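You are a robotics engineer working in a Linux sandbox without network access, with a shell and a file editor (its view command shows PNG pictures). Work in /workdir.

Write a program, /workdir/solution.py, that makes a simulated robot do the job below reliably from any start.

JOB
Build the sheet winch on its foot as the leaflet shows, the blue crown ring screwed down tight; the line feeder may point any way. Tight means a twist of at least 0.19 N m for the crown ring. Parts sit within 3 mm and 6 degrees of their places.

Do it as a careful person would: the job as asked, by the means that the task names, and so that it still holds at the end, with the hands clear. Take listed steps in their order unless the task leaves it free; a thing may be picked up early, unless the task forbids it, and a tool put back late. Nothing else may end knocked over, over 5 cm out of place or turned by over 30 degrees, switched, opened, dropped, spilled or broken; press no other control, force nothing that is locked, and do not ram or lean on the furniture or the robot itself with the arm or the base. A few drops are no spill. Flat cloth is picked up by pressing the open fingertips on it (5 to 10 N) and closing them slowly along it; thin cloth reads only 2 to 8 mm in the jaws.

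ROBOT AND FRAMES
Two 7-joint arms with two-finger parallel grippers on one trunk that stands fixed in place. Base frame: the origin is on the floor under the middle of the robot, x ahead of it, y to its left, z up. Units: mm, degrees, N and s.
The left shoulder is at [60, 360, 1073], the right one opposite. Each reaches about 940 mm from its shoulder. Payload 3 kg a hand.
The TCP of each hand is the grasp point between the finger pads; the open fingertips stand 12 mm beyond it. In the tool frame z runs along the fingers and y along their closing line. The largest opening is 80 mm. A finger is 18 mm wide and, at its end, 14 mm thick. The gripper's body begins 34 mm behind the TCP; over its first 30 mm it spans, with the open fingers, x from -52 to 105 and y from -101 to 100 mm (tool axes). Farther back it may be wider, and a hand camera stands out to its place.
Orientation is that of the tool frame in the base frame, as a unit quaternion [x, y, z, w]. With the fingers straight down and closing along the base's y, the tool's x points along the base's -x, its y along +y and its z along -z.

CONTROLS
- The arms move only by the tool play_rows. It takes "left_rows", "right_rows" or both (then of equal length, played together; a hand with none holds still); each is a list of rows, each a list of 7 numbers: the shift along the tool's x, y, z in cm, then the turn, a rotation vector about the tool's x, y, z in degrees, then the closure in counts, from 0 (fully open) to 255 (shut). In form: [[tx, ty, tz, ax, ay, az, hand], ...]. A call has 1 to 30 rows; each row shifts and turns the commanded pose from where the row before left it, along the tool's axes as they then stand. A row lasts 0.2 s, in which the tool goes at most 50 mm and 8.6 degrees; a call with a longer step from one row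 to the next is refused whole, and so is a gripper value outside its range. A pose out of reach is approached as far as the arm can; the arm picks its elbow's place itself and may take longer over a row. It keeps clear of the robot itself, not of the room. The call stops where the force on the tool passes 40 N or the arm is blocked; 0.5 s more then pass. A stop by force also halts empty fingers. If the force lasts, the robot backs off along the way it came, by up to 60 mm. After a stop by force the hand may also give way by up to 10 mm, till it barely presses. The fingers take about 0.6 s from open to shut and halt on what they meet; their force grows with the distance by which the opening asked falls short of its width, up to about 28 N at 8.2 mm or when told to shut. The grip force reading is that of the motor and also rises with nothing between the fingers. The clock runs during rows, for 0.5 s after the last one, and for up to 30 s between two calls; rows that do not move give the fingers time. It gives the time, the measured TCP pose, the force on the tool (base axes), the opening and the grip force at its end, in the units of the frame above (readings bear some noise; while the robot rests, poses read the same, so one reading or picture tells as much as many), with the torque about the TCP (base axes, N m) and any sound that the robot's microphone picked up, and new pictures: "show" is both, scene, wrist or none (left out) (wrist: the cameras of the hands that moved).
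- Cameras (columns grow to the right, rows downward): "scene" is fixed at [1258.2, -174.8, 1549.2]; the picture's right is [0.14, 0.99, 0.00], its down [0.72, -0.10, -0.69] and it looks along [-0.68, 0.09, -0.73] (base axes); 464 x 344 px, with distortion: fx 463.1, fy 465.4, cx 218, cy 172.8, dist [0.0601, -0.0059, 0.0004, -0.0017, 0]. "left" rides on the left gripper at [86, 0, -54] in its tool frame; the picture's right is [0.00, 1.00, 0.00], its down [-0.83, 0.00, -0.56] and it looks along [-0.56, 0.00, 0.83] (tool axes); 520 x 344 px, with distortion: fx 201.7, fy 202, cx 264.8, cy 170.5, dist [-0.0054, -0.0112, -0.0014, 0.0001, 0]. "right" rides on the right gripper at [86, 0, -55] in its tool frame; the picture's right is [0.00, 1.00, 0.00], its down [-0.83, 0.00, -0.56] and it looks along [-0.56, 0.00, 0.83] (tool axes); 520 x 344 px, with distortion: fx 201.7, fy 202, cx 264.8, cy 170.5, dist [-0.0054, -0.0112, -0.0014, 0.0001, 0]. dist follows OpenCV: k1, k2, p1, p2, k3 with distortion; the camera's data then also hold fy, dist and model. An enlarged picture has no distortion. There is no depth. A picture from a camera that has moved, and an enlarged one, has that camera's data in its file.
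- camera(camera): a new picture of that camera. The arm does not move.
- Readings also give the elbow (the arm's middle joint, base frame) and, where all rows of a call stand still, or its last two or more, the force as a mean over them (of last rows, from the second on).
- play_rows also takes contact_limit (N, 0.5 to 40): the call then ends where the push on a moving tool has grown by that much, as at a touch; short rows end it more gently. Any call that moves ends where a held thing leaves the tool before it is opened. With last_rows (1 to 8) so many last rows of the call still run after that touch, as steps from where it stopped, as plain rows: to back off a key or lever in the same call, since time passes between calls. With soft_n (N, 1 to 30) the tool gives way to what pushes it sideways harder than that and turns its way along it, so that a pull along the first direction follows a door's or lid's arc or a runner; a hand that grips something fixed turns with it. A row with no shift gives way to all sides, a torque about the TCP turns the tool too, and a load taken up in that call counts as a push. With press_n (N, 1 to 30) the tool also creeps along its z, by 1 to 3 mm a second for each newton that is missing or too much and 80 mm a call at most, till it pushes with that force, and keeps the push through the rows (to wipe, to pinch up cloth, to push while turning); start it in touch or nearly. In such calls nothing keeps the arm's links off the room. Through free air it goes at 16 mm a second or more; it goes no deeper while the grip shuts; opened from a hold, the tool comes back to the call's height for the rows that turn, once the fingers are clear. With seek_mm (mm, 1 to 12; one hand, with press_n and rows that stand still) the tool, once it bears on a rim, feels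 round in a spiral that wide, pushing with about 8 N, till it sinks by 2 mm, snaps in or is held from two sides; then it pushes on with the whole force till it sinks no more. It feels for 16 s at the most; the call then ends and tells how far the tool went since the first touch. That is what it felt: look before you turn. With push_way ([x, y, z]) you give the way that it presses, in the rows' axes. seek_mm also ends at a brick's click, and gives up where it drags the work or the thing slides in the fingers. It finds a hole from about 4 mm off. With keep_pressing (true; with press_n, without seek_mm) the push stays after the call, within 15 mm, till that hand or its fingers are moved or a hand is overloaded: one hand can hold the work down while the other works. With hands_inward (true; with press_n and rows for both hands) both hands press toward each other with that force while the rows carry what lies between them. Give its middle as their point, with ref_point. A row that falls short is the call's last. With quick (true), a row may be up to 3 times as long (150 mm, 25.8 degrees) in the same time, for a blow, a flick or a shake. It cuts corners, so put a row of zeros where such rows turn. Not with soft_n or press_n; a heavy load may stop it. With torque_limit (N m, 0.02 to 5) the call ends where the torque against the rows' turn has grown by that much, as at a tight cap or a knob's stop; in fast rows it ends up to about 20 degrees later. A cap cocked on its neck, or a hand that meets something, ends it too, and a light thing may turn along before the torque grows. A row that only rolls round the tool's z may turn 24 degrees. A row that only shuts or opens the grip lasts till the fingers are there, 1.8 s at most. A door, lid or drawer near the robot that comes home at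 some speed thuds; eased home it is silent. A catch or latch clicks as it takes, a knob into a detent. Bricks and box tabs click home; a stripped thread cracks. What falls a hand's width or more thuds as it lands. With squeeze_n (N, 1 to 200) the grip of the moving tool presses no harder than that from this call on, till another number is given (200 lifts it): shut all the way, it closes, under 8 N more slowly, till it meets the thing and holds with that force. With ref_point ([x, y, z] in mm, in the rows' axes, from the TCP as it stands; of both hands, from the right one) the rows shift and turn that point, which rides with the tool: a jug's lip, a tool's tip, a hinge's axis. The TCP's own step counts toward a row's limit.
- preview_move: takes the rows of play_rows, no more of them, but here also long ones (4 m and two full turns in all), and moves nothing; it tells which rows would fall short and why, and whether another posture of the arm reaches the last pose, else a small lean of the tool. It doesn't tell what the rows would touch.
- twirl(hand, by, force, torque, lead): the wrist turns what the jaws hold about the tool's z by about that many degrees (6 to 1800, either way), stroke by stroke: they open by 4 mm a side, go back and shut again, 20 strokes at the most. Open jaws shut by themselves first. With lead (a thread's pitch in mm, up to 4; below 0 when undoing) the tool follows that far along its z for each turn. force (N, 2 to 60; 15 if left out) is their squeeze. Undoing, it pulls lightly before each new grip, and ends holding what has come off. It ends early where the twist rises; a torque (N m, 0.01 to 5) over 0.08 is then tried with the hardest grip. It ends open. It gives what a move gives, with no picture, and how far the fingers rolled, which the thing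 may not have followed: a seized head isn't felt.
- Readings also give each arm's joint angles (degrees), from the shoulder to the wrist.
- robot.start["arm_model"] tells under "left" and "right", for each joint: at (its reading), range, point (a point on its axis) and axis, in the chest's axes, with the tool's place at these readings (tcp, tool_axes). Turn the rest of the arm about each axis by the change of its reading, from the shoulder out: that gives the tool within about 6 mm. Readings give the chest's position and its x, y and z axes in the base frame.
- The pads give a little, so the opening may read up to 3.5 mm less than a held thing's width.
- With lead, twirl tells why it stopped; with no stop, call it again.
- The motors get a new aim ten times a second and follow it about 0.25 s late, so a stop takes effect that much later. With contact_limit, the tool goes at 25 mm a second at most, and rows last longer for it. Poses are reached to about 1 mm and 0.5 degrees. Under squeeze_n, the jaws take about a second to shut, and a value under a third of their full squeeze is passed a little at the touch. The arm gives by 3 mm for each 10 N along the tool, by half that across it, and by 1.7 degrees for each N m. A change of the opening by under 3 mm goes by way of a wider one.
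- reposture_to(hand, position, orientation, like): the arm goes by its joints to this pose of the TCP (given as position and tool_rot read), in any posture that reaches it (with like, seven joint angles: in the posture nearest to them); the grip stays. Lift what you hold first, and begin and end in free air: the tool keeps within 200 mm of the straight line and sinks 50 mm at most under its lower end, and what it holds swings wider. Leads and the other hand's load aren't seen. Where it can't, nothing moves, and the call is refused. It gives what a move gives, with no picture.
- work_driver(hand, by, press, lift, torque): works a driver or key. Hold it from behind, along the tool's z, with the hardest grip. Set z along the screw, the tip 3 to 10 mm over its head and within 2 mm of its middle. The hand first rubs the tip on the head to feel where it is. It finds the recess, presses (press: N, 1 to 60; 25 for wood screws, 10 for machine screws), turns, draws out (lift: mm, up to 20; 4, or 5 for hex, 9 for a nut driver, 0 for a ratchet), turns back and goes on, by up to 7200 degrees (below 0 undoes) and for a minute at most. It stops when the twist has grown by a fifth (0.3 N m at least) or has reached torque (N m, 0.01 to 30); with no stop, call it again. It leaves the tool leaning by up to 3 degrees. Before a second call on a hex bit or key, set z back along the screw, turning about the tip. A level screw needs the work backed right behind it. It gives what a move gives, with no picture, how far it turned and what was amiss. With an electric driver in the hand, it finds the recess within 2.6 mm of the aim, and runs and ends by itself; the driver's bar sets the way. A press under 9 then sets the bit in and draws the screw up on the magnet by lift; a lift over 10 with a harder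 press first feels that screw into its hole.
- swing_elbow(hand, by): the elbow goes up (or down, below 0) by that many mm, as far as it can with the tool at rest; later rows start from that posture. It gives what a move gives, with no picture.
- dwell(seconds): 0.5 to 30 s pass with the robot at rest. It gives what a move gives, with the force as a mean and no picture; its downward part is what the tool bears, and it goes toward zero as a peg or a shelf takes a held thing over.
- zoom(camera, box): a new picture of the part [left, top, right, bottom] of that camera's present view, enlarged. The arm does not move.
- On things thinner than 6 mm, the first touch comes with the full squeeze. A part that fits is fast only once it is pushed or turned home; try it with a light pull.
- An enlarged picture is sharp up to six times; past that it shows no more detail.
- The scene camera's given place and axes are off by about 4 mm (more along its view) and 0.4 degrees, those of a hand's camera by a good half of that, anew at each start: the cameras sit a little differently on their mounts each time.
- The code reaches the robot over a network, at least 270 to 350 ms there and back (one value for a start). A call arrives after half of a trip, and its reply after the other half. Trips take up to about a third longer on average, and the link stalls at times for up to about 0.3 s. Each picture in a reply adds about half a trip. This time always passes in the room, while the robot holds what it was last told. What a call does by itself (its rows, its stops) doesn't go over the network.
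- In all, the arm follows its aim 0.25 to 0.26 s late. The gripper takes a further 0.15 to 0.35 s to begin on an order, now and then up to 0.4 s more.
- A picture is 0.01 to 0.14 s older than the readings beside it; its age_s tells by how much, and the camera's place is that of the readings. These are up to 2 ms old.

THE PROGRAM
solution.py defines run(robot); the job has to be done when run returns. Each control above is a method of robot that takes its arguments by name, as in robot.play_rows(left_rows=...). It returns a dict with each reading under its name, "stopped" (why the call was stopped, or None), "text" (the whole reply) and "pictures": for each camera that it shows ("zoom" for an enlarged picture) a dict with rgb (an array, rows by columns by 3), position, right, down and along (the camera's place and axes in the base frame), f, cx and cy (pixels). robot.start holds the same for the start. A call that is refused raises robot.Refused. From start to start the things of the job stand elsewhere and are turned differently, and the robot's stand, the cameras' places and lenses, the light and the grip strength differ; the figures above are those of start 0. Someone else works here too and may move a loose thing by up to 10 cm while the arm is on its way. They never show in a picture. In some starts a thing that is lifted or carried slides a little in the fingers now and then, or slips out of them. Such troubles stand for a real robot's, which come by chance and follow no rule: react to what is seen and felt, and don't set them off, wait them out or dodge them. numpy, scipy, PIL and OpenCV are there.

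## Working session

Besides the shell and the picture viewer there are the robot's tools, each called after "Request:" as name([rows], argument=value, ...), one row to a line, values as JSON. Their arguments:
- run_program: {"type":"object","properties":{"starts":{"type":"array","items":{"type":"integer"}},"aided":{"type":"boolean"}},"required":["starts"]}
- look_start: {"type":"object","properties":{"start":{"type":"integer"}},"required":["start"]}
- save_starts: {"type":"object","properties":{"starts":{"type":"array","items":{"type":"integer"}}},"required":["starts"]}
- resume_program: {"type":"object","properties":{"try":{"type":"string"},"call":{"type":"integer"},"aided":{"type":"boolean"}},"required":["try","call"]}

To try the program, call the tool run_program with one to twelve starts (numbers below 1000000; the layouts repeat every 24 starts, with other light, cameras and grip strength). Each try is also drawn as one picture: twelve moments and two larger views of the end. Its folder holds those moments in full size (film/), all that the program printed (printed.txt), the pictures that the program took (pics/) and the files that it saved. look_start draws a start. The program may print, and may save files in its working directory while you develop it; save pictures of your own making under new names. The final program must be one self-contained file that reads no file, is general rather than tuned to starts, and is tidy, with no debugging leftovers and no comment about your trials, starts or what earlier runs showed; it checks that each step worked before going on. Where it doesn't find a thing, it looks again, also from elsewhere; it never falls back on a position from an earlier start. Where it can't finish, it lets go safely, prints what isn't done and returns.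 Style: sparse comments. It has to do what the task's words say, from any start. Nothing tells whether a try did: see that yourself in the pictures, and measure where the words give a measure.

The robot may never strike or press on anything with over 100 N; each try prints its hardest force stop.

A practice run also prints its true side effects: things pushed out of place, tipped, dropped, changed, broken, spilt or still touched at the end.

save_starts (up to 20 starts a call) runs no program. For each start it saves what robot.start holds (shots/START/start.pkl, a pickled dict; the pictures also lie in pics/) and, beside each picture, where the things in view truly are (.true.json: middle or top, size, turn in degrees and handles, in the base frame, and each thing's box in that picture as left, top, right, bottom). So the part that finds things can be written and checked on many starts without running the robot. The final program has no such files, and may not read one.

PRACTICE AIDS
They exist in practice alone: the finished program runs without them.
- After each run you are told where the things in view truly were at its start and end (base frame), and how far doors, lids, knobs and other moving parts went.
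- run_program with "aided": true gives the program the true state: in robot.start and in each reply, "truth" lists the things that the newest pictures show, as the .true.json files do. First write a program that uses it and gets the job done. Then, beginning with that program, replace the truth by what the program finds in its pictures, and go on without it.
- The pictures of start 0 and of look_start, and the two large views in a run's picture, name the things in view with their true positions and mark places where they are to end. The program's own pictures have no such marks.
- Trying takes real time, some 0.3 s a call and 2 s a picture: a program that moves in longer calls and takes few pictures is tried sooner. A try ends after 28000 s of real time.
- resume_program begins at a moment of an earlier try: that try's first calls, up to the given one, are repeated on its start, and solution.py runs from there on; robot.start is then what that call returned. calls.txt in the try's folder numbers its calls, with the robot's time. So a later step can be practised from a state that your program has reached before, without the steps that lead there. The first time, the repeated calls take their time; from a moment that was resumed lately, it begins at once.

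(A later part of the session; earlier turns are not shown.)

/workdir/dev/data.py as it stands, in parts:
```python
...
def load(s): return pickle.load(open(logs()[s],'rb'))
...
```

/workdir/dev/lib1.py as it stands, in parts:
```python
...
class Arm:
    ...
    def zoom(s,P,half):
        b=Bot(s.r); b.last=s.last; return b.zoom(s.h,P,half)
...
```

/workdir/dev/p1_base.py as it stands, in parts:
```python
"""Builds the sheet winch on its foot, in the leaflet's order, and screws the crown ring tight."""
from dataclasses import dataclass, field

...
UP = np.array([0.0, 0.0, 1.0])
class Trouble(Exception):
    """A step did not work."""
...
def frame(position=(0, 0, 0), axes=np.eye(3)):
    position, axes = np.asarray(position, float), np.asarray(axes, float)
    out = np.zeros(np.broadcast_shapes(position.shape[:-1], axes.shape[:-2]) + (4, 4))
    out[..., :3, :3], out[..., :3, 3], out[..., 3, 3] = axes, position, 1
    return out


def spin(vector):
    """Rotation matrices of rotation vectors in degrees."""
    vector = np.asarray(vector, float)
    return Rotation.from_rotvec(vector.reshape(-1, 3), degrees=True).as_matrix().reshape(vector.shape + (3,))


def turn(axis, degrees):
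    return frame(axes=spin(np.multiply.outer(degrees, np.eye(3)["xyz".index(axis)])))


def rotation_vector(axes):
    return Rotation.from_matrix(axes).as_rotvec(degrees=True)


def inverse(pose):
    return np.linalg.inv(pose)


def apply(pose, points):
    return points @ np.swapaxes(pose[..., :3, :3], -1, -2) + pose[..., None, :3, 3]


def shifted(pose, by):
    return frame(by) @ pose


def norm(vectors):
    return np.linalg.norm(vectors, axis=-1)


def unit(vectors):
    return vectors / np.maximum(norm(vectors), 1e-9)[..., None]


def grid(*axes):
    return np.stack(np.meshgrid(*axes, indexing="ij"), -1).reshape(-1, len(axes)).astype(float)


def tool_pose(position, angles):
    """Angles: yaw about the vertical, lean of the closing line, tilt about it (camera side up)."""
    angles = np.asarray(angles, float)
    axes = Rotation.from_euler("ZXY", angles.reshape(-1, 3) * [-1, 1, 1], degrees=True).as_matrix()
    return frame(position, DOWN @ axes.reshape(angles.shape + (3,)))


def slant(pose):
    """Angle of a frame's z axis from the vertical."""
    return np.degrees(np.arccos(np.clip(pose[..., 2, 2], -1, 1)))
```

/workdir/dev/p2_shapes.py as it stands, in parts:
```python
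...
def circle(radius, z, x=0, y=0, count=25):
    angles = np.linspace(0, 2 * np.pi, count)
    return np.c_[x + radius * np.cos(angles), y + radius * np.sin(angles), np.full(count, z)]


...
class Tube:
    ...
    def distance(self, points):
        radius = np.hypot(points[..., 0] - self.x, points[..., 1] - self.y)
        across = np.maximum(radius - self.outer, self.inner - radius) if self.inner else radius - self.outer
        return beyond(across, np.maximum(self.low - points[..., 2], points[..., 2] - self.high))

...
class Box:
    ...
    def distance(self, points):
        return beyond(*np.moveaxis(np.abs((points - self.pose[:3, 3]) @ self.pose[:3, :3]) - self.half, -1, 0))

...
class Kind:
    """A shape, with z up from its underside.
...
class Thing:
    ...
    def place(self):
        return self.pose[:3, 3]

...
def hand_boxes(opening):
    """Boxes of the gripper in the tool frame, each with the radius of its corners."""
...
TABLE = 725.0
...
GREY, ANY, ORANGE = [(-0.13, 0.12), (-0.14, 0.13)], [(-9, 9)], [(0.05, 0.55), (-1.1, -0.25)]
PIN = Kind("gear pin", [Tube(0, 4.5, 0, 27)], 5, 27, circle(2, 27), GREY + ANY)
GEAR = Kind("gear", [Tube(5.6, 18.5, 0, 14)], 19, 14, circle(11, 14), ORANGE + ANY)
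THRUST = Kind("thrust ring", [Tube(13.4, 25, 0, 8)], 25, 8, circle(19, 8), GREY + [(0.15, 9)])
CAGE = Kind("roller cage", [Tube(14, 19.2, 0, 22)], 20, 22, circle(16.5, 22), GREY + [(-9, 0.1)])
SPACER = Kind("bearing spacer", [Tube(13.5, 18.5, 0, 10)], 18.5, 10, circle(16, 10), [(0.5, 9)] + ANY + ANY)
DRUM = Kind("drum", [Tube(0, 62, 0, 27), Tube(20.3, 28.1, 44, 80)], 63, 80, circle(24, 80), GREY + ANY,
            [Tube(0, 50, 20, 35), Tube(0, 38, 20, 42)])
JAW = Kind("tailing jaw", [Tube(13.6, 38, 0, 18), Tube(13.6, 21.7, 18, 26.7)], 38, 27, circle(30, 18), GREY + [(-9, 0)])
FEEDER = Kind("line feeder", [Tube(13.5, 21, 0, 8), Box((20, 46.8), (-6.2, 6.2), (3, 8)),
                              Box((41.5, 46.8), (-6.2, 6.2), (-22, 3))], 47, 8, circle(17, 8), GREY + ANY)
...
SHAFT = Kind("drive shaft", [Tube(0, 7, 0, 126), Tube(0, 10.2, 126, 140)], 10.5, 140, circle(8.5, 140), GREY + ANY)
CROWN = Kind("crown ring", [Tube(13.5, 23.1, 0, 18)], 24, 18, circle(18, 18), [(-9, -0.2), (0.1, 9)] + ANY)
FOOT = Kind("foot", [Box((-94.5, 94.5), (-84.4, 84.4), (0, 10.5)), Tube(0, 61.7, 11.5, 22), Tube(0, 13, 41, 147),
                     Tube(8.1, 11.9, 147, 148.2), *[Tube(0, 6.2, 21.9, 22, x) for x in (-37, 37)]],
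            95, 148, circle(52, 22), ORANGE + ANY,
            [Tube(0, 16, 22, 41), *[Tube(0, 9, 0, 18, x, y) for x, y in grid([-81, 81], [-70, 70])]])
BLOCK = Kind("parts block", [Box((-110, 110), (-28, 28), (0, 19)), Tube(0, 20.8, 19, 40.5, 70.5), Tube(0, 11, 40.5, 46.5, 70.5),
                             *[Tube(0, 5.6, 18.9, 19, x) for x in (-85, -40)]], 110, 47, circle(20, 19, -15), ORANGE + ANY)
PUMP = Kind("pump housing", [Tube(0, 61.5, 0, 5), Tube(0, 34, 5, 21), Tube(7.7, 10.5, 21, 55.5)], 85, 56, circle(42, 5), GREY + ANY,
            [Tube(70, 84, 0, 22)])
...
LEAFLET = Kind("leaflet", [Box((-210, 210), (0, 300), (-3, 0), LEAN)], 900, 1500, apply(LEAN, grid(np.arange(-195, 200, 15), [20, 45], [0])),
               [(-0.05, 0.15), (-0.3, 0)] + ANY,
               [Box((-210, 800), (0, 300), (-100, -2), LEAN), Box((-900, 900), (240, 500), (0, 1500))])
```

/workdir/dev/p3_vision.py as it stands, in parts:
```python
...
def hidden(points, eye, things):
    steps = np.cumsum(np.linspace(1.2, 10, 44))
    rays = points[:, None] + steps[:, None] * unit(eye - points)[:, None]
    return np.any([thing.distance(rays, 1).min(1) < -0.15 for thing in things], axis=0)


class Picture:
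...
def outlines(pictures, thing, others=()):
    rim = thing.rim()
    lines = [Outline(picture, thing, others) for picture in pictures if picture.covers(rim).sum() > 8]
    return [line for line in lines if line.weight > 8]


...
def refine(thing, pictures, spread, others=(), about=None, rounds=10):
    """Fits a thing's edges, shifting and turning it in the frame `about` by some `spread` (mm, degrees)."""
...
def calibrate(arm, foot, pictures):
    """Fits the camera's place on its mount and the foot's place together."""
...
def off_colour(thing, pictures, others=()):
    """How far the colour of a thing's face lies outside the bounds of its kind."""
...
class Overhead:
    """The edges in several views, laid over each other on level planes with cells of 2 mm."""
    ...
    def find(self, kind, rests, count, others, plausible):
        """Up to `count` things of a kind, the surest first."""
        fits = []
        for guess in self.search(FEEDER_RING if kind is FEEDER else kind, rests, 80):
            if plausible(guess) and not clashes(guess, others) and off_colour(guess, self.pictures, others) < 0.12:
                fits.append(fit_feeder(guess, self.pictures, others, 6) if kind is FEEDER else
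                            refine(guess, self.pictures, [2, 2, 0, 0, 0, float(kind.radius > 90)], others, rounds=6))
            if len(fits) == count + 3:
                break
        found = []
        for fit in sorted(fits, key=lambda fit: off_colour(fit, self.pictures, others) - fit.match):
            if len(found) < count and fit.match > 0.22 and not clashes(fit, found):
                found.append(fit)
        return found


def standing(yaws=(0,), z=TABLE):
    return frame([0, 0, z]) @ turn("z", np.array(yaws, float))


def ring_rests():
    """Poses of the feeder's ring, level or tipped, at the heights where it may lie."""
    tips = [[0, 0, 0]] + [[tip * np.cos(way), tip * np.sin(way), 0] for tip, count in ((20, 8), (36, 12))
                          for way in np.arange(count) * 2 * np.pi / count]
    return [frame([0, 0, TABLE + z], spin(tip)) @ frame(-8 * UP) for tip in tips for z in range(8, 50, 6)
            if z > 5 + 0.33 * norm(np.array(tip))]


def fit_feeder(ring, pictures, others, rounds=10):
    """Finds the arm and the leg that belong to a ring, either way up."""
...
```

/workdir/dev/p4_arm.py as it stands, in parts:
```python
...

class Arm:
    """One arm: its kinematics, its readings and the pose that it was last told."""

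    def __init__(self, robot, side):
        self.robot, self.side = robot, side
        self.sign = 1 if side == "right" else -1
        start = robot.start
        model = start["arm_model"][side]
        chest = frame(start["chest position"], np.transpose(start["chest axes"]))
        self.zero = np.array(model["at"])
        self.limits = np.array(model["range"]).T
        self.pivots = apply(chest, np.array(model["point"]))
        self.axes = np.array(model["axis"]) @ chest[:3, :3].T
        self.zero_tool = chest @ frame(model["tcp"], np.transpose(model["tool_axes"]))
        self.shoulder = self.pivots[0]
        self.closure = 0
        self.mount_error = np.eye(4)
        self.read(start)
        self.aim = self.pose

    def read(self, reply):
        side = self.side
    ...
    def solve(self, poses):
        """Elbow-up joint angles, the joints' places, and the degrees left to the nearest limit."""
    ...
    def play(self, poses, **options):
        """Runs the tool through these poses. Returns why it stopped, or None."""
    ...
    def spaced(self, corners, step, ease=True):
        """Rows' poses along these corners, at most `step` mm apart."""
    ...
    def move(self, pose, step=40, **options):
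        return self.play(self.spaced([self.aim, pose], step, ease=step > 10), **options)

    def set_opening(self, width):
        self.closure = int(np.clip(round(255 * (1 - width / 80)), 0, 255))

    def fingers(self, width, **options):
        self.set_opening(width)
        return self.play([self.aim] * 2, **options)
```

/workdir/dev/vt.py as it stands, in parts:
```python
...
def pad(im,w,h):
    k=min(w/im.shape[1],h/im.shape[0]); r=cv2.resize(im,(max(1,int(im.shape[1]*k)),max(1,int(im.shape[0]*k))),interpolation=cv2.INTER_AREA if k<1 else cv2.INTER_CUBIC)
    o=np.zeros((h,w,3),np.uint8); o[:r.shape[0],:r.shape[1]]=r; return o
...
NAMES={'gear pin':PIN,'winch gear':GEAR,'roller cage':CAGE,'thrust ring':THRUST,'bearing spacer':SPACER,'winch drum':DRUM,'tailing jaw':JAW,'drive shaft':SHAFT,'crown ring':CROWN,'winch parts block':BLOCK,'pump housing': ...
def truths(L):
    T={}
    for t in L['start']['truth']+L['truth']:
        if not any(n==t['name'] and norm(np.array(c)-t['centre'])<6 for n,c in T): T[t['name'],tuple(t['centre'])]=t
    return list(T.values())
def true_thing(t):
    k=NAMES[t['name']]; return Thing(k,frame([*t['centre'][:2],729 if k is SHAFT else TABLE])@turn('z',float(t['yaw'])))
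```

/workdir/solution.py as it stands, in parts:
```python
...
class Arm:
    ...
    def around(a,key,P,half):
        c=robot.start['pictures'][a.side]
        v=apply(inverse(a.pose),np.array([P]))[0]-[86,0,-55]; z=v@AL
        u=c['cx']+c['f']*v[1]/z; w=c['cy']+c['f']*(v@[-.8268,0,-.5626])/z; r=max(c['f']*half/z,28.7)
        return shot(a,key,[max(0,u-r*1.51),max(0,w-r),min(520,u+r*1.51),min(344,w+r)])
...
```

View /workdir/tmp/m.png

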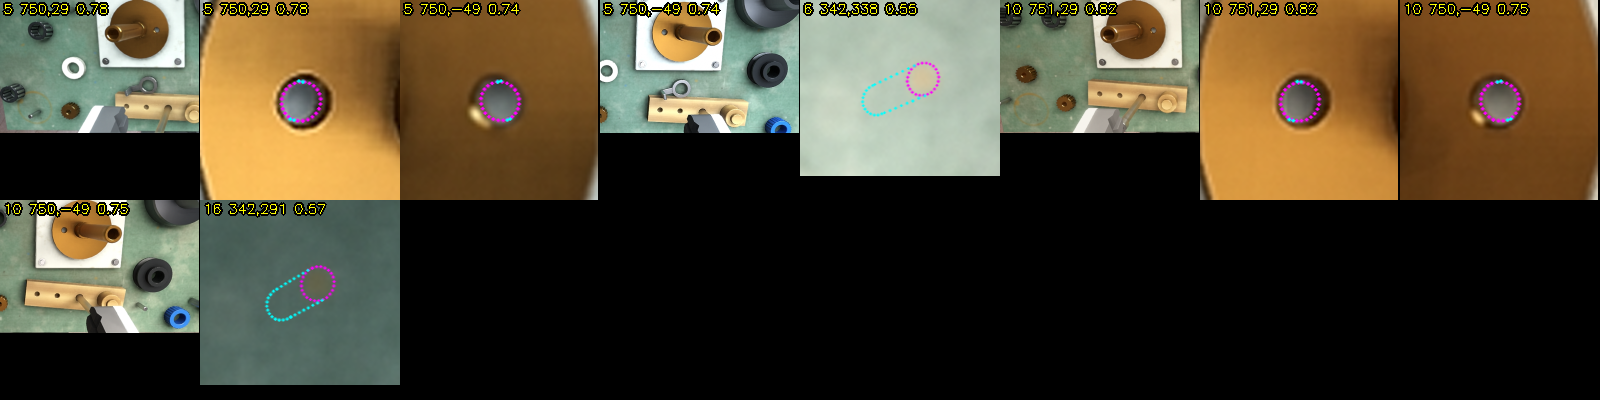

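```bash
cd /workdir; python - <<'E'
s=open('dev/p3_vision.py').read()
s=s.replace('''    rim = thing.rim()
    return any(norm((thing.place - other.place)[:2]) < 11 or np.mean(other.distance(rim, 1) < -1.5) > 0.1
''','''    rim = thing.rim()
    rim = np.vstack([rim, (rim + rim.mean(0)) / 2])
    return any(norm((thing.place - other.place)[:2]) < 11 or np.mean(other.distance(rim, 1) < -1.5) > 0.1
''')
s=s.replace("key=lambda fit: off_colour(fit, self.pictures, others) - fit.match)","key=lambda fit: 2 * off_colour(fit, self.pictures, others) - fit.match)")
open('dev/p3_vision.py','w').write(s)
s=open('dev/p2_shapes.py').read()
s=s.replace("circle(2, 27), GREY + ANY)","circle(2, 27), [(-0.08, 0.08), (-0.07, 0.1)] + ANY)")
open('dev/p2_shapes.py','w').write(s)

s=open('dev/p4_arm.py').read()
s=s.replace('''        self.mount_error = np.eye(4)
        self.read(start)
''','''        self.mount_error = np.eye(4)
        self.lens = start["pictures"][side]
        self.foot = self.held = None
        self.read(start)
''')
s+='''
    def go(self, pose):
        """A move through free air."""
        if norm(pose[:3, 3] - self.aim[:3, 3]) > 0.5 or norm(self.angles(pose) - self.angles(self.aim)) > 0.5:
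            self.expect(self.move(pose))
        if norm(pose[:3, 3] - self.pose[:3, 3]) > 10:
            self.aim = self.pose
            raise Trouble(f"the {self.side} arm fell short")

    def expect(self, stopped):
        if stopped:
            raise Trouble(f"the {self.side} arm stopped: {stopped}")

    def creep(self, pose, limit):
        """A short, guarded move that makes up for the arm's present lag."""
        lag = self.aim @ inverse(self.pose)
        lag = frame(self.aim[:3, 3] - self.pose[:3, 3] + pose[:3, 3], lag[:3, :3] @ pose[:3, :3])
        return self.move(lag, 4.5, contact_limit=limit)

    def picture(self, box):
        reply = self.robot.zoom(camera=self.side, box=[int(round(value)) for value in box])
        return Picture(reply["pictures"]["zoom"], self)

    def look(self, points, margin=20):
        """An enlarged picture round these points."""
        local = apply(inverse(self.pose @ CAMERA), points)
        depth = np.maximum(local[:, 2:], 30)
        pixels = [self.lens["cx"], self.lens["cy"]] + self.lens["f"] * local[:, :2] / depth
        size = np.array(self.lens["rgb"].shape[1::-1])
        span = np.ptp(pixels, axis=0) + 2 * margin * self.lens["f"] / depth.mean()
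        span = size * np.clip(max(*span / size, 0.2 * self.lens["f"] / depth.mean()), 0.18, 1)
        low = np.clip((pixels.max(0) + pixels.min(0) - span) / 2, 0, size - span)
        return self.picture([*low, *low + span])
'''
s=s.replace('''class Arm:''','''CAMERA = frame([86, 0, -55], spin([0, -34.2, 0]) @ spin([0, 0, 90]))


class Arm:''')
open('dev/p4_arm.py','w').write(s)
E
cat > dev/p5_plan.py <<'E'


# ---------------------------------------------------------------- planning

@dataclass(eq=False)
class Grip:
    tool: np.ndarray
    width: float
    cost: float

    @property
    def opening(self):
        return self.width + 10


def pinch(tilt, floor, ahead=0):
    """Tool pose with the pads on the z axis and the fingers' lowest corner at the height `floor`."""
    cos, sin = np.cos(np.radians(tilt)), np.sin(np.radians(tilt))
    return tool_pose([7 * sin + ahead * cos, 0, floor + 12 * cos + 9 * abs(sin)], [0, 0, tilt])


def round_grips(width, floor, tilts=(-15, 0, 10, 20, 30, 40), ahead=0):
    return [Grip(pinch(tilt, floor, ahead), width, 0.08 * abs(tilt - 5)) for tilt in tilts]


def feeder_grips():
    over = frame(8 * UP) @ turn("x", 180.0)
    grips = []
    for tilt in range(-50, 51, 10):
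        cost = 0.08 * abs(tilt)
        for side in (0.0, 180.0):
            for face in (np.eye(4), over):
                grips += [Grip(face @ turn("z", side + spun) @ pinch(tilt, 2), 42, cost + abs(spun) / 30)
                          for spun in (-36, -18, 0, 18, 36)]
            grips += [Grip(face @ frame([x, 0, 0]) @ turn("z", side) @ pinch(tilt, floor), 12.4, cost + 5)
                      for face, x, floor in ((np.eye(4), 37, -2), (over, 38, 2), (over, 43, 14))]
    return grips


GRIPS = {PIN: round_grips(10, 12.5, ahead=2), GEAR: round_grips(37, 2.5, ahead=2), THRUST: round_grips(50, 2),
         CAGE: round_grips(39.5, 6), SPACER: round_grips(37, 2), JAW: round_grips(44, 19.5),
         DRUM: round_grips(56.5, 56, (0, 15, 30, 40, 50)), SHAFT: round_grips(21, 128),
         CROWN: round_grips(47.5, 4), FEEDER: feeder_grips()}
SPINS = turn("z", np.arange(0, 360, 12.0))


@lru_cache
def hand_balls(opening):
    return np.vstack([box.balls(radius) + [0, 0, 0, 2 * (i < 5)] for i, (box, radius) in enumerate(hand_boxes(opening))])


def gaps(centres, radii, things, limit):
    """For each row of balls, the least gap to these things, cut off at `limit`."""
    least = np.full(len(centres), float(limit))
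    for thing in things:
        least = np.minimum(least, (thing.distance(centres, limit + radii.max()) - radii).min(1))
    return least


def hand_gaps(tools, opening, things, limit):
    balls = hand_balls(round(opening))
    return gaps(apply(tools, balls[:, :3]), balls[:, 3], things, limit)


def raised(poses, height):
    return shifted(poses, np.maximum(height - poses[..., 2, 3], 0)[..., None] * UP)


def reach_costs(arm, tools, things):
    """Grows as the arm nears a joint's limit; infinite where it cannot stand."""
    _, pivots, room = arm.solve(tools)
    shares = np.array([0, 0.15, 0.35, 0.6])[:, None]
    centres = np.concatenate([pivots[:, 6:], pivots[:, 5:6] + shares * (pivots[:, 3:4] - pivots[:, 5:6])], 1)
    clear = gaps(centres, np.full(5, 65), things, 20) > 10
    clear &= centres[..., 2].min(1) > TABLE + 85
    return np.where(clear & (room > 4), 0.25 * np.maximum(25 - room, 0), np.inf)


def stand_costs(arm, tools, openings, things):
    """Costs of tool poses that the hand comes down into and rises out of."""
    costs = np.where(tools[:, 2, 2] < -0.4, 0.0, np.inf)
    for opening in np.unique(openings):
        rows = np.flatnonzero((openings == opening) & np.isfinite(costs))
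        balls = hand_balls(round(opening))
        lowest = (apply(tools[rows], balls[:, :3])[..., 2] - balls[:, 3]).min(1)
        gap = hand_gaps(tools[rows], opening, things, 12)
        costs[rows] = np.where((gap > 1.2) & (lowest > TABLE + 1), 0.8 * (12 - gap) + 12 / np.maximum(gap, 1), np.inf)
    for poses in (tools, raised(tools, 990)):
        rows = np.flatnonzero(np.isfinite(costs))
        if len(rows):
            costs[rows] += reach_costs(arm, poses[rows], things)
    return costs


@dataclass
class Goal:
    """Where a part is to go: its poses, any of which will do, and how far above them its guide begins."""
    poses: np.ndarray
    entry: float = 0
    post: Thing = None

    def drop(self, grip):
        """How far above its seat the part must be let go, for the hand to stay clear of the post."""
        if self.post is None:
            return 0
        drops = np.arange(self.entry, -2, -2).clip(0)
        clear = hand_gaps(shifted(self.poses[0] @ grip.tool, drops[:, None] * UP), grip.opening, [self.post], 9) > 2.5
        return drops[np.cumprod(clear).sum() - 1]


def best_poses(arm, poses, grips, things, lifts=0):
    """For each grip, the cost and the index of the best of these poses of the part."""
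    tools = shifted(poses[:, None] @ np.array([grip.tool for grip in grips]), np.multiply.outer(lifts, UP))
    openings = np.tile([grip.opening for grip in grips], len(poses))
    costs = stand_costs(arm, tools.reshape(-1, 4, 4), openings, things).reshape(len(poses), -1)
    costs += 0.01 * np.abs(arm.angles(tools.reshape(-1, 4, 4))[:, 0] - arm.angles(arm.aim)[0]).reshape(costs.shape)
    return costs.min(0), costs.argmin(0)


def picks(arm, part, things, shunned):
    """The grips by which the arm can take a part, each with its cost."""
    poses = part.pose[None] if part.kind is FEEDER else part.pose @ SPINS
    grips = GRIPS[part.kind]
    costs, best = best_poses(arm, poses, grips, things)
    found = []
    for grip, cost, pose in zip(grips, costs, poses[best]):
        if np.isfinite(cost) and hand_gaps((pose @ grip.tool)[None], grip.opening, [Thing(part.kind, pose)], 5)[0] > 2:
            cost += 10 * sum(side == arm.side and np.abs(tool - pose @ grip.tool)[:3, :3].max() < 0.4 for side, tool in shunned)
            found.append((cost + grip.cost, grip, Thing(part.kind, pose)))
    return found


def places(arm, kind, goal, grips, things):
    """For each grip, the cost of the best way to bring the part to its goal, and the part's pose there."""
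    drops = np.array([goal.drop(grip) for grip in grips], float)
    costs, best = best_poses(arm, goal.poses, grips, things, drops)
    return costs + drops * (0.25 if kind is DRUM else 0.02), goal.poses[best]
E
cat > dev/p6_job.py <<'E'


# ---------------------------------------------------------------- the job

POST = Kind("post", [Tube(0, 13, 0, 148.2)], 13, 149)
POST_TOP = 148.2
# Each part with its seat in the foot's frame: the offset from the post and the height of its underside.
STEPS = [(PIN, -37, 12), (PIN, 37, 12), (GEAR, -37, 22), (GEAR, 37, 22), (THRUST, 0, 41), (CAGE, 0, 49),
         (SPACER, 0, 71), (CAGE, 0, 81), (DRUM, 0, 24), (JAW, 0, 104), (FEEDER, 0, 131), (SHAFT, 0, 22),
         (CROWN, 0, 145)]


class Builder:
    def __init__(self, robot):
        self.robot = robot
        self.arms = [Arm(robot, "right"), Arm(robot, "left")]
        self.active = None
        self.foot = None
        self.around, self.loose, self.built = [], [], []
        self.ghosts, self.shunned = [], []
        self.surveys = 0

    def things(self, but=None):
        return [thing for thing in (self.foot, *self.around, *self.loose, *self.built) if thing and thing is not but]

    def other(self, arm):
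        return self.arms[arm is self.arms[0]]

    # -------- moving

    def park(self, arm):
        pose = tool_pose([340, -350 * arm.sign, 1290], [0, 0, 0])
        if norm(arm.aim[:3, 3] - pose[:3, 3]) > 5:
            arm.go(raised(arm.aim, 1080))
            arm.go(pose)

    def use(self, arm):
        self.park(self.other(arm))
        self.active = arm

    def travel(self, arm, goal):
        """Up, across and down, as high as the hand and its load need."""
        balls = hand_balls(round(max(arm.opening, 80 * (1 - arm.closure / 255))))
        if arm.held:
            balls = np.vstack([balls, np.pad(arm.held.rim(), ((0, 0), (0, 1)))])
        for height in range(900, 1250, 25):
            corners = [raised(arm.aim, height), raised(goal, height)]
            centres = apply(np.concatenate([corners, arm.spaced(corners, 15, ease=False)]), balls[:, :3])
            if gaps(centres, balls[:, 3], self.things(), 30).min() > 20:
                break
        for pose in (*corners, goal):
            arm.go(pose)

    def view(self, arm, thing, bearing, slope=30, distance=260, margin=20):
        """A picture of a thing from about this bearing (the hand's yaw), at this slope from the vertical."""
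        angles = grid(np.arange(0, 360, 15), [0], np.arange(-20, 56, 8))
        tools = tool_pose(np.zeros(3), angles)
        cameras = tools @ CAMERA
        rim, things = thing.rim(), self.things(thing)
        eyes = (rim.max(0) + rim.min(0)) / 2 - distance * cameras[:, :3, 2]
        tools = raised(shifted(tools, eyes - cameras[:, :3, 3]), 925)
        costs = np.abs((angles[:, 0] - bearing + 180) % 360 - 180) / 15 + np.abs(slant(cameras @ turn("x", 180.0)) - slope) / 4
        costs += reach_costs(arm, tools, things) + np.where(hand_gaps(tools, 80, things, 30) > 20, 0, np.inf)
        best = np.argsort(costs)[:25]
        face = apply(thing.pose, thing.kind.face) + UP
        costs = costs[best] + [25 * hidden(face, (tool @ CAMERA)[:3, 3], things or [thing]).mean() for tool in tools[best]]
        if not np.isfinite(costs.min()):
            raise Trouble(f"the {arm.side} arm gets no view of the {thing.kind.name}")
        self.travel(arm, tools[best[costs.argmin()]])
        return arm.look(rim, margin)

    # -------- finding

    def survey(self):
        """Looks over the whole bench with both hand cameras, each time from other places."""
        shift = [(0, 0), (25, 60), (-25, -60), (-10, 100)][self.surveys % 4]
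        self.surveys += 1
        pictures = []
        for arm in self.arms if self.active is not self.arms[1] else self.arms[::-1]:
            self.use(arm)
            arm.set_opening(80)
            for x, yaw, tilt in ((450, 0, 22), (780, 180 * arm.sign, 32)):
                tool = tool_pose(np.zeros(3), [yaw, 0, tilt])
                eye = [x + shift[0], -arm.sign * (140 + shift[1]), 1170]
                self.travel(arm, shifted(tool, eye - (tool @ CAMERA)[:3, 3]))
                pictures += [arm.picture([left, top, left + 200, top + 132]) for left in (65, 255) for top in (0, 112)]
        if self.foot is None or self.arms[0].foot is None or self.arms[1].foot is None:
            self.find_foot(pictures)
        self.identify(pictures)

    def find_foot(self, pictures):
        found = Overhead(pictures, (650, 0), 520).find(FOOT, standing(np.arange(0, 180, 3)), 1, [], lambda guess: True)
        if not found:
            raise Trouble("the foot is not in sight")
        self.foot = found[0]
        for arm in (self.active, self.other(self.active)):
            self.use(arm)
            views = [self.view(arm, self.foot, bearing * arm.sign, slope, 380, 0)
                     for bearing, slope in ((0, 38), (70, 30), (130, 22), (195, 5))]
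            foot = calibrate(arm, self.foot, views)
            if foot.match < 0.35:
                raise Trouble(f"the {arm.side} camera does not make out the foot")
            arm.foot = foot
        self.foot = self.active.foot

    def identify(self, pictures):
        overhead = Overhead(pictures, self.foot.place, 540)
        yaw = rotation_vector(self.foot.pose[:3, :3])[2]
        rests = {LEAFLET: standing(yaw + grid([0, 180], np.arange(-12, 13, 1.5)).sum(1)),
                 BLOCK: standing(np.arange(0, 360, 3)), FEEDER: ring_rests()}
        wanted = [LEAFLET, BLOCK, PUMP] + [kind for kind, _, _ in STEPS[len(self.built):]]
        self.around, self.loose = [], []
        for kind in (LEAFLET, BLOCK, DRUM, PUMP, JAW, CROWN, SPACER, THRUST, GEAR, FEEDER, CAGE, PIN):
            if kind in wanted:
                found = overhead.find(kind, rests.get(kind, standing()), wanted.count(kind), self.things(), self.plausible)
                (self.loose if kind in GRIPS else self.around).extend(found)
        for block in self.around:
            if block.kind is BLOCK and SHAFT in wanted:
                self.loose.append(Thing(SHAFT, block.pose @ frame([10, 0, 4])))
        missing = {kind.name for kind in wanted if kind is not PUMP
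                   and sum(thing.kind is kind for thing in self.things()) < wanted.count(kind) + sum(
                       thing.kind is kind for thing in self.built)}
        if missing & {LEAFLET.name, BLOCK.name, DRUM.name}:
            raise Trouble("not in sight: " + ", ".join(sorted(missing)))

    def plausible(self, guess):
        if guess.kind is LEAFLET:
            return -400 < apply(inverse(guess.pose), self.foot.place[None])[0, 1] < -100
        return not any(ghost.kind is guess.kind and norm(ghost.place - guess.place) < 8 for ghost in self.ghosts)

    def replace(self, old, new):
        self.loose[self.loose.index(old)] = new
        return new

    def study_feeder(self, feeder):
        """Close views from three sides give the feeder's whole pose."""
        arm = min(self.arms, key=lambda arm: norm(arm.shoulder - feeder.place))
        self.use(arm)
        views = [self.view(arm, feeder, bearing * arm.sign, 28, 290, 30) for bearing in (20, 110, 200)]
        ring = feeder.pose if feeder.pose[2, 2] > 0 else feeder.pose @ frame(8 * UP) @ turn("x", 180.0)
        seen = fit_feeder(Thing(FEEDER, ring), views, self.things(feeder))
        if seen.match < 0.3:
            raise Trouble("the line feeder is not where it was")
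        return self.replace(feeder, seen)

    # -------- handling

    def take(self, arm, part, grip, posed):
        """Picks a part up; `posed` is the part with the spin that suits the grip."""
        others = self.things(part)
        tool = posed.pose @ grip.tool
        way = unit(UP - tool[2, 1] * tool[:3, 1])
        depth = np.clip((posed.rim() @ way).max() - tool[:3, 3] @ way + 14, 10, 45)
        arm.set_opening(grip.opening)
        self.travel(arm, shifted(tool, (depth + 22) * way))
        picture = arm.look(posed.rim())
        spread = [2, 2, 0.7, 1.5, 1.5, 1.5] if part.kind is FEEDER else [2, 2, 0, 0, 0, 0]
        seen = refine(posed, [picture], spread, others)
        if seen.match < 0.25 or off_colour(seen, [picture], others) > 0.2:
            self.ghosts.append(part)
            raise Trouble(f"the {part.kind.name} is not where it was")
        self.shunned.append((arm.side, tool))
        tool = seen.pose @ grip.tool
        for gap in (depth + 4, 5, 0):
            arm.expect(arm.creep(shifted(tool, gap * way), 6))
        arm.expect(arm.fingers(0))
        if abs(arm.opening + 1 - grip.width) > 3:
            arm.fingers(grip.opening)
            raise Trouble(f"the fingers missed the {part.kind.name}")
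        self.loose.remove(part)
        arm.held = Thing(part.kind, inverse(grip.tool))
        arm.expect(arm.move(shifted(arm.aim, 30 * way), 8))

    def look_in_hand(self, arm):
        """Measures how the part sits between the fingers. Returns how far its edges have moved."""
        before = Thing(arm.held.kind, arm.pose @ arm.held.pose)
        picture = arm.look(before.rim(), 15)
        seen = refine(before, [picture], [2, 0.3, 2, 1, 3, float(before.kind is FEEDER)], self.things(),
                      arm.pose @ frame([0, 0, 6]), 14)
        if seen.match < 0.2 or arm.opening < 5:
            raise Trouble(f"the {before.kind.name} is not as it was between the fingers")
        arm.held = Thing(seen.kind, inverse(arm.pose) @ seen.pose)
        return norm(seen.rim() - before.rim()).max()

    def goal(self, arm, step):
        kind, x, z = STEPS[step]
        guide = {PIN: 22, GEAR: 39}.get(kind, POST_TOP)
        return Goal(arm.foot.pose @ frame([x, 0, z]) @ SPINS, guide - z, None if x else Thing(POST, arm.foot.pose))

    def free_spots(self, arm, kind, but=None):
        """Poses for a part on bare bench near the foot."""
        spots = apply(self.foot.pose, grid(np.arange(-260, 261, 20), np.arange(-200, 201, 20), [0]))
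        spots = spots[norm((spots - self.foot.place)[:, :2]) < 270]
        room = np.min([thing.distance(spots + 5 * UP, 150) for thing in self.things(but)], axis=0)
        rest = frame([-12, 0, 7.2]) @ turn("y", -19.5) if kind is FEEDER else np.eye(4)
        return Goal((frame(spots[np.argsort(-room)[:4]])[:, None] @ SPINS[::2] @ rest).reshape(-1, 4, 4))

    def put(self, arm, goal):
        """Brings the held part to its goal, lets go and lifts the hand."""
        kind = arm.held.kind
        for attempt in range(5):
            grip = Grip(inverse(arm.held.pose), arm.opening + 1, 0)
            (cost,), (pose,) = places(arm, kind, goal, [grip], self.things())
            if not np.isfinite(cost):
                raise Trouble(f"the {kind.name} cannot reach its place as it is held")
            over = shifted(pose @ grip.tool, (goal.entry + 16) * UP)
            if norm(over[:3, 3] - arm.pose[:3, 3]) > 15 or np.abs(over - arm.pose)[:3, :3].max() > 0.15:
                self.travel(arm, over)
            if self.look_in_hand(arm) < 4 and self.lower(arm, pose, goal):
                break
        else:
            raise Trouble(f"the {kind.name} does not go into its place")
        arm.expect(arm.fingers(grip.opening))
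        arm.held = None
        arm.go(shifted(arm.aim, 40 * UP))
        return Thing(kind, pose)

    def lower(self, arm, pose, goal):
        """Lowers the held part along its guide; if it catches, lifts it again and returns False."""
        grip = Grip(inverse(arm.held.pose), arm.opening + 1, 0)
        tool, drop = pose @ grip.tool, goal.drop(grip)

        def height():
            return (arm.pose @ arm.held.pose)[2, 3] - pose[2, 3]

        for gap in (9, 3):
            stopped = arm.creep(shifted(tool, (goal.entry + gap) * UP), 6)
            if stopped:
                break
        else:
            stopped = arm.creep(shifted(tool, (drop or -2.5) * UP), 8)
        if stopped and arm.opening > 5 and goal.entry - 4 < height() < goal.entry + 3 and height() > drop + 3:
            arm.play([arm.aim] * 3, press_n=9, seek_mm=4, push_way=(-UP @ arm.pose[:3, :3]).tolist())
            if drop + 2 < height() < goal.entry - 3:
                arm.creep(shifted(arm.pose, ((drop or -2.5) - height()) * UP), 8)
        if arm.opening < 5:
            raise Trouble(f"the {arm.held.kind.name} slipped out")
        if height() < drop + 2.5:
            return True
        arm.expect(arm.move(shifted(arm.pose, (goal.entry + 16 - height()) * UP), 8))
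        return False

    def carry(self, part, goal_for):
        """Takes a part to the goal that `goal_for(arm)` names, by the arm and the grip that suit best."""
        things, plans = self.things(part), []
        for arm in self.arms:
            options = picks(arm, part, things, self.shunned)
            if options:
                costs, _ = places(arm, part.kind, goal_for(arm), [grip for _, grip, _ in options], things)
                plans += [(cost + more + 2 * (arm is not self.active), arm, grip, posed)
                          for (cost, grip, posed), more in zip(options, costs) if np.isfinite(more)]
        if not plans:
            raise Trouble(f"no grip suits the {part.kind.name}")
        _, arm, grip, posed = min(plans, key=lambda plan: plan[0])
        self.use(arm)
        self.take(arm, part, grip, posed)
        return self.put(arm, goal_for(arm))

    def seated(self, arm, part):
        """Looks whether a part sits at the height of its seat."""
        picture = self.view(arm, part, arm.angles(arm.aim)[0])
        others = self.things(part)
        spread = [0.6, 0.6, 2, 1, 1, 3 * (part.kind is FEEDER)]
        seen = refine(part, [picture], spread, others)
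        return seen.match > 0.25 and abs(seen.place[2] - part.place[2]) < 2.5

    def fit(self, step):
        kind = STEPS[step][0]
        parts = [thing for thing in self.loose if thing.kind is kind]
        if not parts:
            raise Trouble(f"the {kind.name} is not in sight")
        part = max(parts, key=lambda part: part.match)
        if kind is FEEDER:
            part = self.study_feeder(part)
        part = self.carry(part, lambda arm: self.goal(arm, step))
        if not self.seated(self.active, part):
            raise Trouble(f"the {kind.name} does not sit in its place")
        self.built.append(part)
        self.shunned.clear()

    def tighten(self):
        arm, crown = self.active, self.built[-1]
        grip = GRIPS[CROWN][1]
        options = [(*best_poses(arm, arm.foot.pose @ frame([0, 0, STEPS[-1][2]]) @ SPINS, [grip], self.things(crown)), arm) for arm in self.arms]
        _, (best,), arm = min(options, key=lambda option: option[0][0])
        self.use(arm)
        tool = arm.foot.pose @ frame([0, 0, STEPS[-1][2]]) @ SPINS[best] @ grip.tool
        arm.set_opening(grip.opening)
        self.travel(arm, shifted(tool, 35 * UP))
        for gap in (20, 5, 0):
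            arm.expect(arm.creep(shifted(tool, gap * UP), 6))
        reply = arm.read(self.robot.twirl(hand=arm.side, by=1500, force=15, torque=0.3, lead=2))
        print(reply["text"])
        arm.aim = arm.pose
        arm.set_opening(70)
        arm.go(shifted(arm.aim, 40 * UP))

    def run(self):
        self.survey()
        for step in range(len(STEPS)):
            self.fit(step)
        self.tighten()
        for arm in self.arms:
            self.park(arm)


def run(robot):
    Builder(robot).run()
E
sed -i 's/^from dataclasses import dataclass, field/from dataclasses import dataclass, field\nfrom functools import lru_cache/; /^from scipy.ndimage/d' dev/p1_base.py
cat > dev/build.sh <<'E'
#!/bin/bash
# build.sh [debug]: concatenates the sources into solution.py
cd /workdir; cat dev/p1_base.py dev/p2_shapes.py dev/p3_vision.py dev/p4_arm.py dev/p5_plan.py dev/p6_job.py > solution.py
[ -n "$1" ] && cat dev/debug.py >> solution.py
python -c "import ast;ast.parse(open('solution.py').read())"; wc -l solution.py
E
chmod +x dev/build.sh
cat > dev/t16.py <<'E'
exec(open('/workdir/dev/vt.py').read())
for f in ('p4_arm','p5_plan','p6_job'): exec(compile(open('/workdir/dev/%s.py'%f).read(),f,'exec'))
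import json
class R: pass
FOOTS={5:(750,-10,90),10:(750,-10,90),15:(750,-10,90),6:(610,150,0),19:(610,150,0),16:(610,100,0)}
F=pickle.load(open('/workdir/tmp/feed.pkl','rb'))
print(CAMERA.round(2)) if len(sys.argv)<2 else 0
for s in map(int,sys.argv[1:]):
    L=load(s); r=R(); r.start=L['start']; B=Builder(r); x,y,a=FOOTS.get(s,(610,50,0)); B.foot=Thing(FOOT,frame([x,y,TABLE])@turn('z',float(a)))
    for arm in B.arms: arm.foot=B.foot
    T=truths(L)
    if s==10: T.append(dict(name='leaflet',centre=[1074,24],yaw=-90))
    for t in T:
        if t['name']=='leaflet': B.around.append(Thing(LEAFLET,frame([*t['centre'][:2],TABLE])@turn('z',float(t['yaw']))@frame([0,-96,0])))
        elif t['name']=='line feeder': B.loose.append(Thing(FEEDER,F[s]))
        elif t['name'] in NAMES: th=true_thing(t); (B.loose if th.kind in GRIPS else B.around).append(th)
    out=[];t0=time.time()
    for step,(k,_,_) in enumerate(STEPS):
        part=[t for t in B.loose if t.kind is k][0]; things=B.things(part); plans=[]; n=[]
        for arm in B.arms:
            o=picks(arm,part,things,[]); n.append(len(o))
            if o:
                g=B.goal(arm,step); c,ps=places(arm,k,g,[x[1] for x in o],things)
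                plans+=[(x[0]+m,x[0],arm,x[1],x[2],p,g.drop(x[1])) for x,m,p in zip(o,c,ps) if np.isfinite(m)]
        if plans:
            c,c1,arm,grip,posed,pose,drop=min(plans,key=lambda p:p[0]); out.append('%s %s%.0f+%.0f t%.0f%s'%(k.name.split()[-1][:3],arm.side[0],c1,c-c1,arm.angles(pose@grip.tool)[2],' d%d'%drop if drop else ''))
        else: out.append('%s NONE%s@%s'%(k.name,n,part.place[:2].round())); pose=B.goal(B.arms[0],step).poses[0]
        B.loose.remove(part); B.built.append(Thing(k,pose))
    print(s,'|'.join(out),'%.0fs'%(time.time()-t0))
E
python dev/t16.py; (python dev/t16.py 0 2 3 4 5 6 9 > tmp/o1 2>&1 & python dev/t16.py 10 11 13 15 16 17 19 > tmp/o2 2>&1; wait); cat tmp/o1 tmp/o2
```

```text
[[  0.    -0.83  -0.56  86.  ]
 [  1.     0.     0.     0.  ]
 [  0.    -0.56   0.83 -55.  ]
 [  0.     0.     0.     1.  ]]
0 gear pin NONE[6, 0]@[ 819. -148.]|gear pin NONE[6, 6]@[401. 102.]|gear NONE[6, 6]@[428.  -4.]|gear NONE[6, 6]@[322.  94.]|thrust ring NONE[6, 6]@[471. 174.]|roller cage NONE[6, 5]@[288. 198.]|bearing spacer NONE[6, 6]@[406. -77.]|roller cage NONE[6, 6]@[320. -34.]|drum NONE[0, 5]@[819. 156.]|jaw r3+1 t-15|fee l17+4 t-40|sha r1+7 t10|rin r1+1 t0 9s
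2 gear pin NONE[5, 6]@[729. -44.]|gear pin NONE[0, 0]@[595. -69.]|gear NONE[6, 6]@[448.  65.]|gear NONE[6, 6]@[404. 235.]|thrust ring NONE[6, 6]@[488. 183.]|roller cage NONE[6, 6]@[365. -25.]|bearing spacer NONE[6, 6]@[322. 229.]|roller cage NONE[6, 6]@[444. -23.]|drum NONE[0, 5]@[797. 138.]|jaw r4+1 t20|fee l3+6 t10|sha r1+7 t10|rin r3+1 t-15 14s
3 gear pin NONE[6, 6]@[649. 140.]|gear pin NONE[6, 0]@[ 781. -131.]|gear NONE[6, 6]@[ 340. -150.]|gear NONE[6, 6]@[424. 170.]|thrust ring NONE[6, 6]@[370.  22.]|roller cage NONE[6, 6]@[536. 200.]|bearing spacer NONE[6, 6]@[463. -25.]|roller cage NONE[6, 6]@[398. -72.]|drum NONE[0, 5]@[805. 143.]|jaw r3+1 t-15|fee l3+6 t10|sha r1+7 t10|rin r4+1 t20 15s
4 gear pin NONE[6, 6]@[408.  48.]|gear pin NONE[6, 6]@[481. -12.]|gear NONE[6, 6]@[329.  90.]|gear NONE[6, 6]@[ 436. -125.]|thrust ring NONE[6, 6]@[543. 208.]|roller cage NONE[6, 6]@[427. -29.]|bearing spacer NONE[6, 6]@[467.  51.]|roller cage NONE[6, 6]@[457. 174.]|drum NONE[0, 5]@[812. 133.]|jaw r3+1 t-15|fee l4+6 t-20|sha r1+7 t10|rin r5+1 t30 11s
5 gear pin NONE[6, 6]@[554. 244.]|gear pin NONE[0, 6]@[792. 139.]|gear NONE[0, 5]@[852. 222.]|gear NONE[6, 6]@[560. 164.]|thrust ring NONE[6, 6]@[662. 148.]|roller cage NONE[0, 6]@[747. 208.]|bearing spacer NONE[0, 5]@[856. 300.]|roller cage NONE[3, 6]@[604. 290.]|drum NONE[5, 0]@[ 822. -187.]|jaw r3+1 t-15|line feeder NONE[0, 0]@[623. -21.]|sha r1+8 t10|rin r1+1 t0 8s
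6 gear pin NONE[6, 6]@[474.  86.]|gear pin NONE[6, 6]@[339.  37.]|gear NONE[6, 6]@[394.  23.]|gear NONE[6, 6]@[371. 104.]|thrust ring NONE[1, 2]@[536. 284.]|roller cage NONE[6, 6]@[497. -64.]|bearing spacer NONE[6, 6]@[478. 135.]|roller cage NONE[6, 6]@[387. 261.]|drum NONE[0, 5]@[812. 236.]|jaw r3+1 t-15|fee l19+6 t50|sha l1+7 t10|rin r5+1 t30 9s
9 gear pin NONE[6, 6]@[380. -33.]|gear pin NONE[5, 5]@[574. -54.]|gear NONE[6, 6]@[448. -60.]|gear NONE[6, 6]@[616. 198.]|thrust ring NONE[6, 6]@[495. 203.]|roller cage NONE[6, 6]@[332. 206.]|bearing spacer NONE[6, 6]@[487.  38.]|roller cage NONE[6, 6]@[ 432. -147.]|drum NONE[0, 5]@[811. 150.]|jaw r4+1 t20|line feeder NONE[0, 0]@[674. -42.]|sha r1+7 t10|rin r1+1 t0 9s
10 gear pin NONE[6, 6]@[ 577. -159.]|gear pin NONE[3, 6]@[590. 300.]|gear NONE[6, 6]@[583. 164.]|gear NONE[3, 6]@[652. 247.]|thrust ring NONE[0, 4]@[873. 177.]|roller cage NONE[0, 6]@[775. 166.]|bearing spacer NONE[0, 2]@[886. 103.]|roller cage NONE[0, 6]@[779. 264.]|drum NONE[5, 0]@[ 822. -210.]|jaw r3+1 t-15|fee r2+7 t0|sha r1+8 t10|rin r1+1 t0 11s
11 gear pin NONE[6, 6]@[ 444. -140.]|gear pin NONE[6, 6]@[586. -63.]|gear NONE[6, 6]@[ 361. -175.]|gear NONE[6, 6]@[ 366. -103.]|thrust ring NONE[6, 6]@[417. 163.]|roller cage NONE[4, 4]@[429. 284.]|bearing spacer NONE[5, 5]@[517. 167.]|roller cage NONE[6, 6]@[331.  56.]|drum NONE[2, 4]@[835.  73.]|jaw r2+1 t20|fee l2+6 t10|sha r1+7 t10|rin r3+1 t-15 13s
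13 gear pin NONE[6, 6]@[317. -64.]|gear pin NONE[6, 6]@[471.  38.]|gear NONE[6, 6]@[366.  98.]|gear NONE[6, 6]@[ 375. -135.]|thrust ring NONE[6, 6]@[531. 195.]|roller cage NONE[6, 6]@[442.  -4.]|bearing spacer NONE[6, 6]@[341. 180.]|roller cage NONE[6, 6]@[445.  90.]|drum NONE[0, 5]@[815. 118.]|jaw r3+1 t-15|fee r11+6 t-10|sha r1+7 t10|rin r5+1 t30 14s
15 gear pin NONE[6, 1]@[ 751. -142.]|gear pin NONE[5, 0]@[ 829. -143.]|gear NONE[6, 6]@[567. 163.]|gear NONE[4, 6]@[616. 259.]|thrust ring NONE[0, 6]@[787. 182.]|roller cage NONE[5, 6]@[714. 131.]|bearing spacer NONE[0, 3]@[880. 157.]|roller cage NONE[0, 6]@[690. 275.]|drum NONE[5, 0]@[ 842. -236.]|jaw r3+1 t-15|line feeder NONE[0, 0]@[824.  40.]|sha r1+8 t10|rin r1+1 t0 8s
16 gear pin NONE[6, 6]@[586. 219.]|gear pin NONE[5, 4]@[729.  34.]|gear NONE[6, 6]@[461. 227.]|gear NONE[6, 6]@[466. 146.]|thrust ring NONE[6, 6]@[373. 191.]|roller cage NONE[6, 6]@[366.  71.]|bearing spacer NONE[4, 6]@[631. 240.]|roller cage NONE[6, 6]@[374. -53.]|drum NONE[3, 4]@[820.  79.]|jaw r6+1 t30|fee r8+3 t-20|sha r1+7 t10|rin r1+1 t0 11s
17 gear pin NONE[6, 6]@[510. 103.]|gear pin NONE[6, 6]@[505.  33.]|gear NONE[6, 6]@[468. -44.]|gear NONE[6, 6]@[459.  34.]|thrust ring NONE[6, 6]@[607. 201.]|roller cage NONE[6, 6]@[369. 154.]|bearing spacer NONE[6, 6]@[489. 211.]|roller cage NONE[6, 6]@[345.  53.]|drum NONE[0, 5]@[809. 116.]|tailing jaw NONE[0, 0]@[854. -38.]|line feeder NONE[0, 0]@[596. -34.]|sha r1+7 t10|rin r5+1 t30 9s
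19 gear pin NONE[6, 6]@[326.  54.]|gear pin NONE[6, 6]@[317. 168.]|gear NONE[6, 6]@[390. 187.]|gear NONE[6, 6]@[441. 301.]|thrust ring NONE[4, 6]@[541. 318.]|roller cage NONE[2, 6]@[627. 300.]|bearing spacer NONE[6, 6]@[350. -63.]|roller cage NONE[6, 6]@[411.  77.]|drum NONE[0, 5]@[826. 237.]|jaw l3+1 t-15|line feeder NONE[0, 0]@[651. 152.]|sha l1+7 t10|rin r5+1 t20 10s
```

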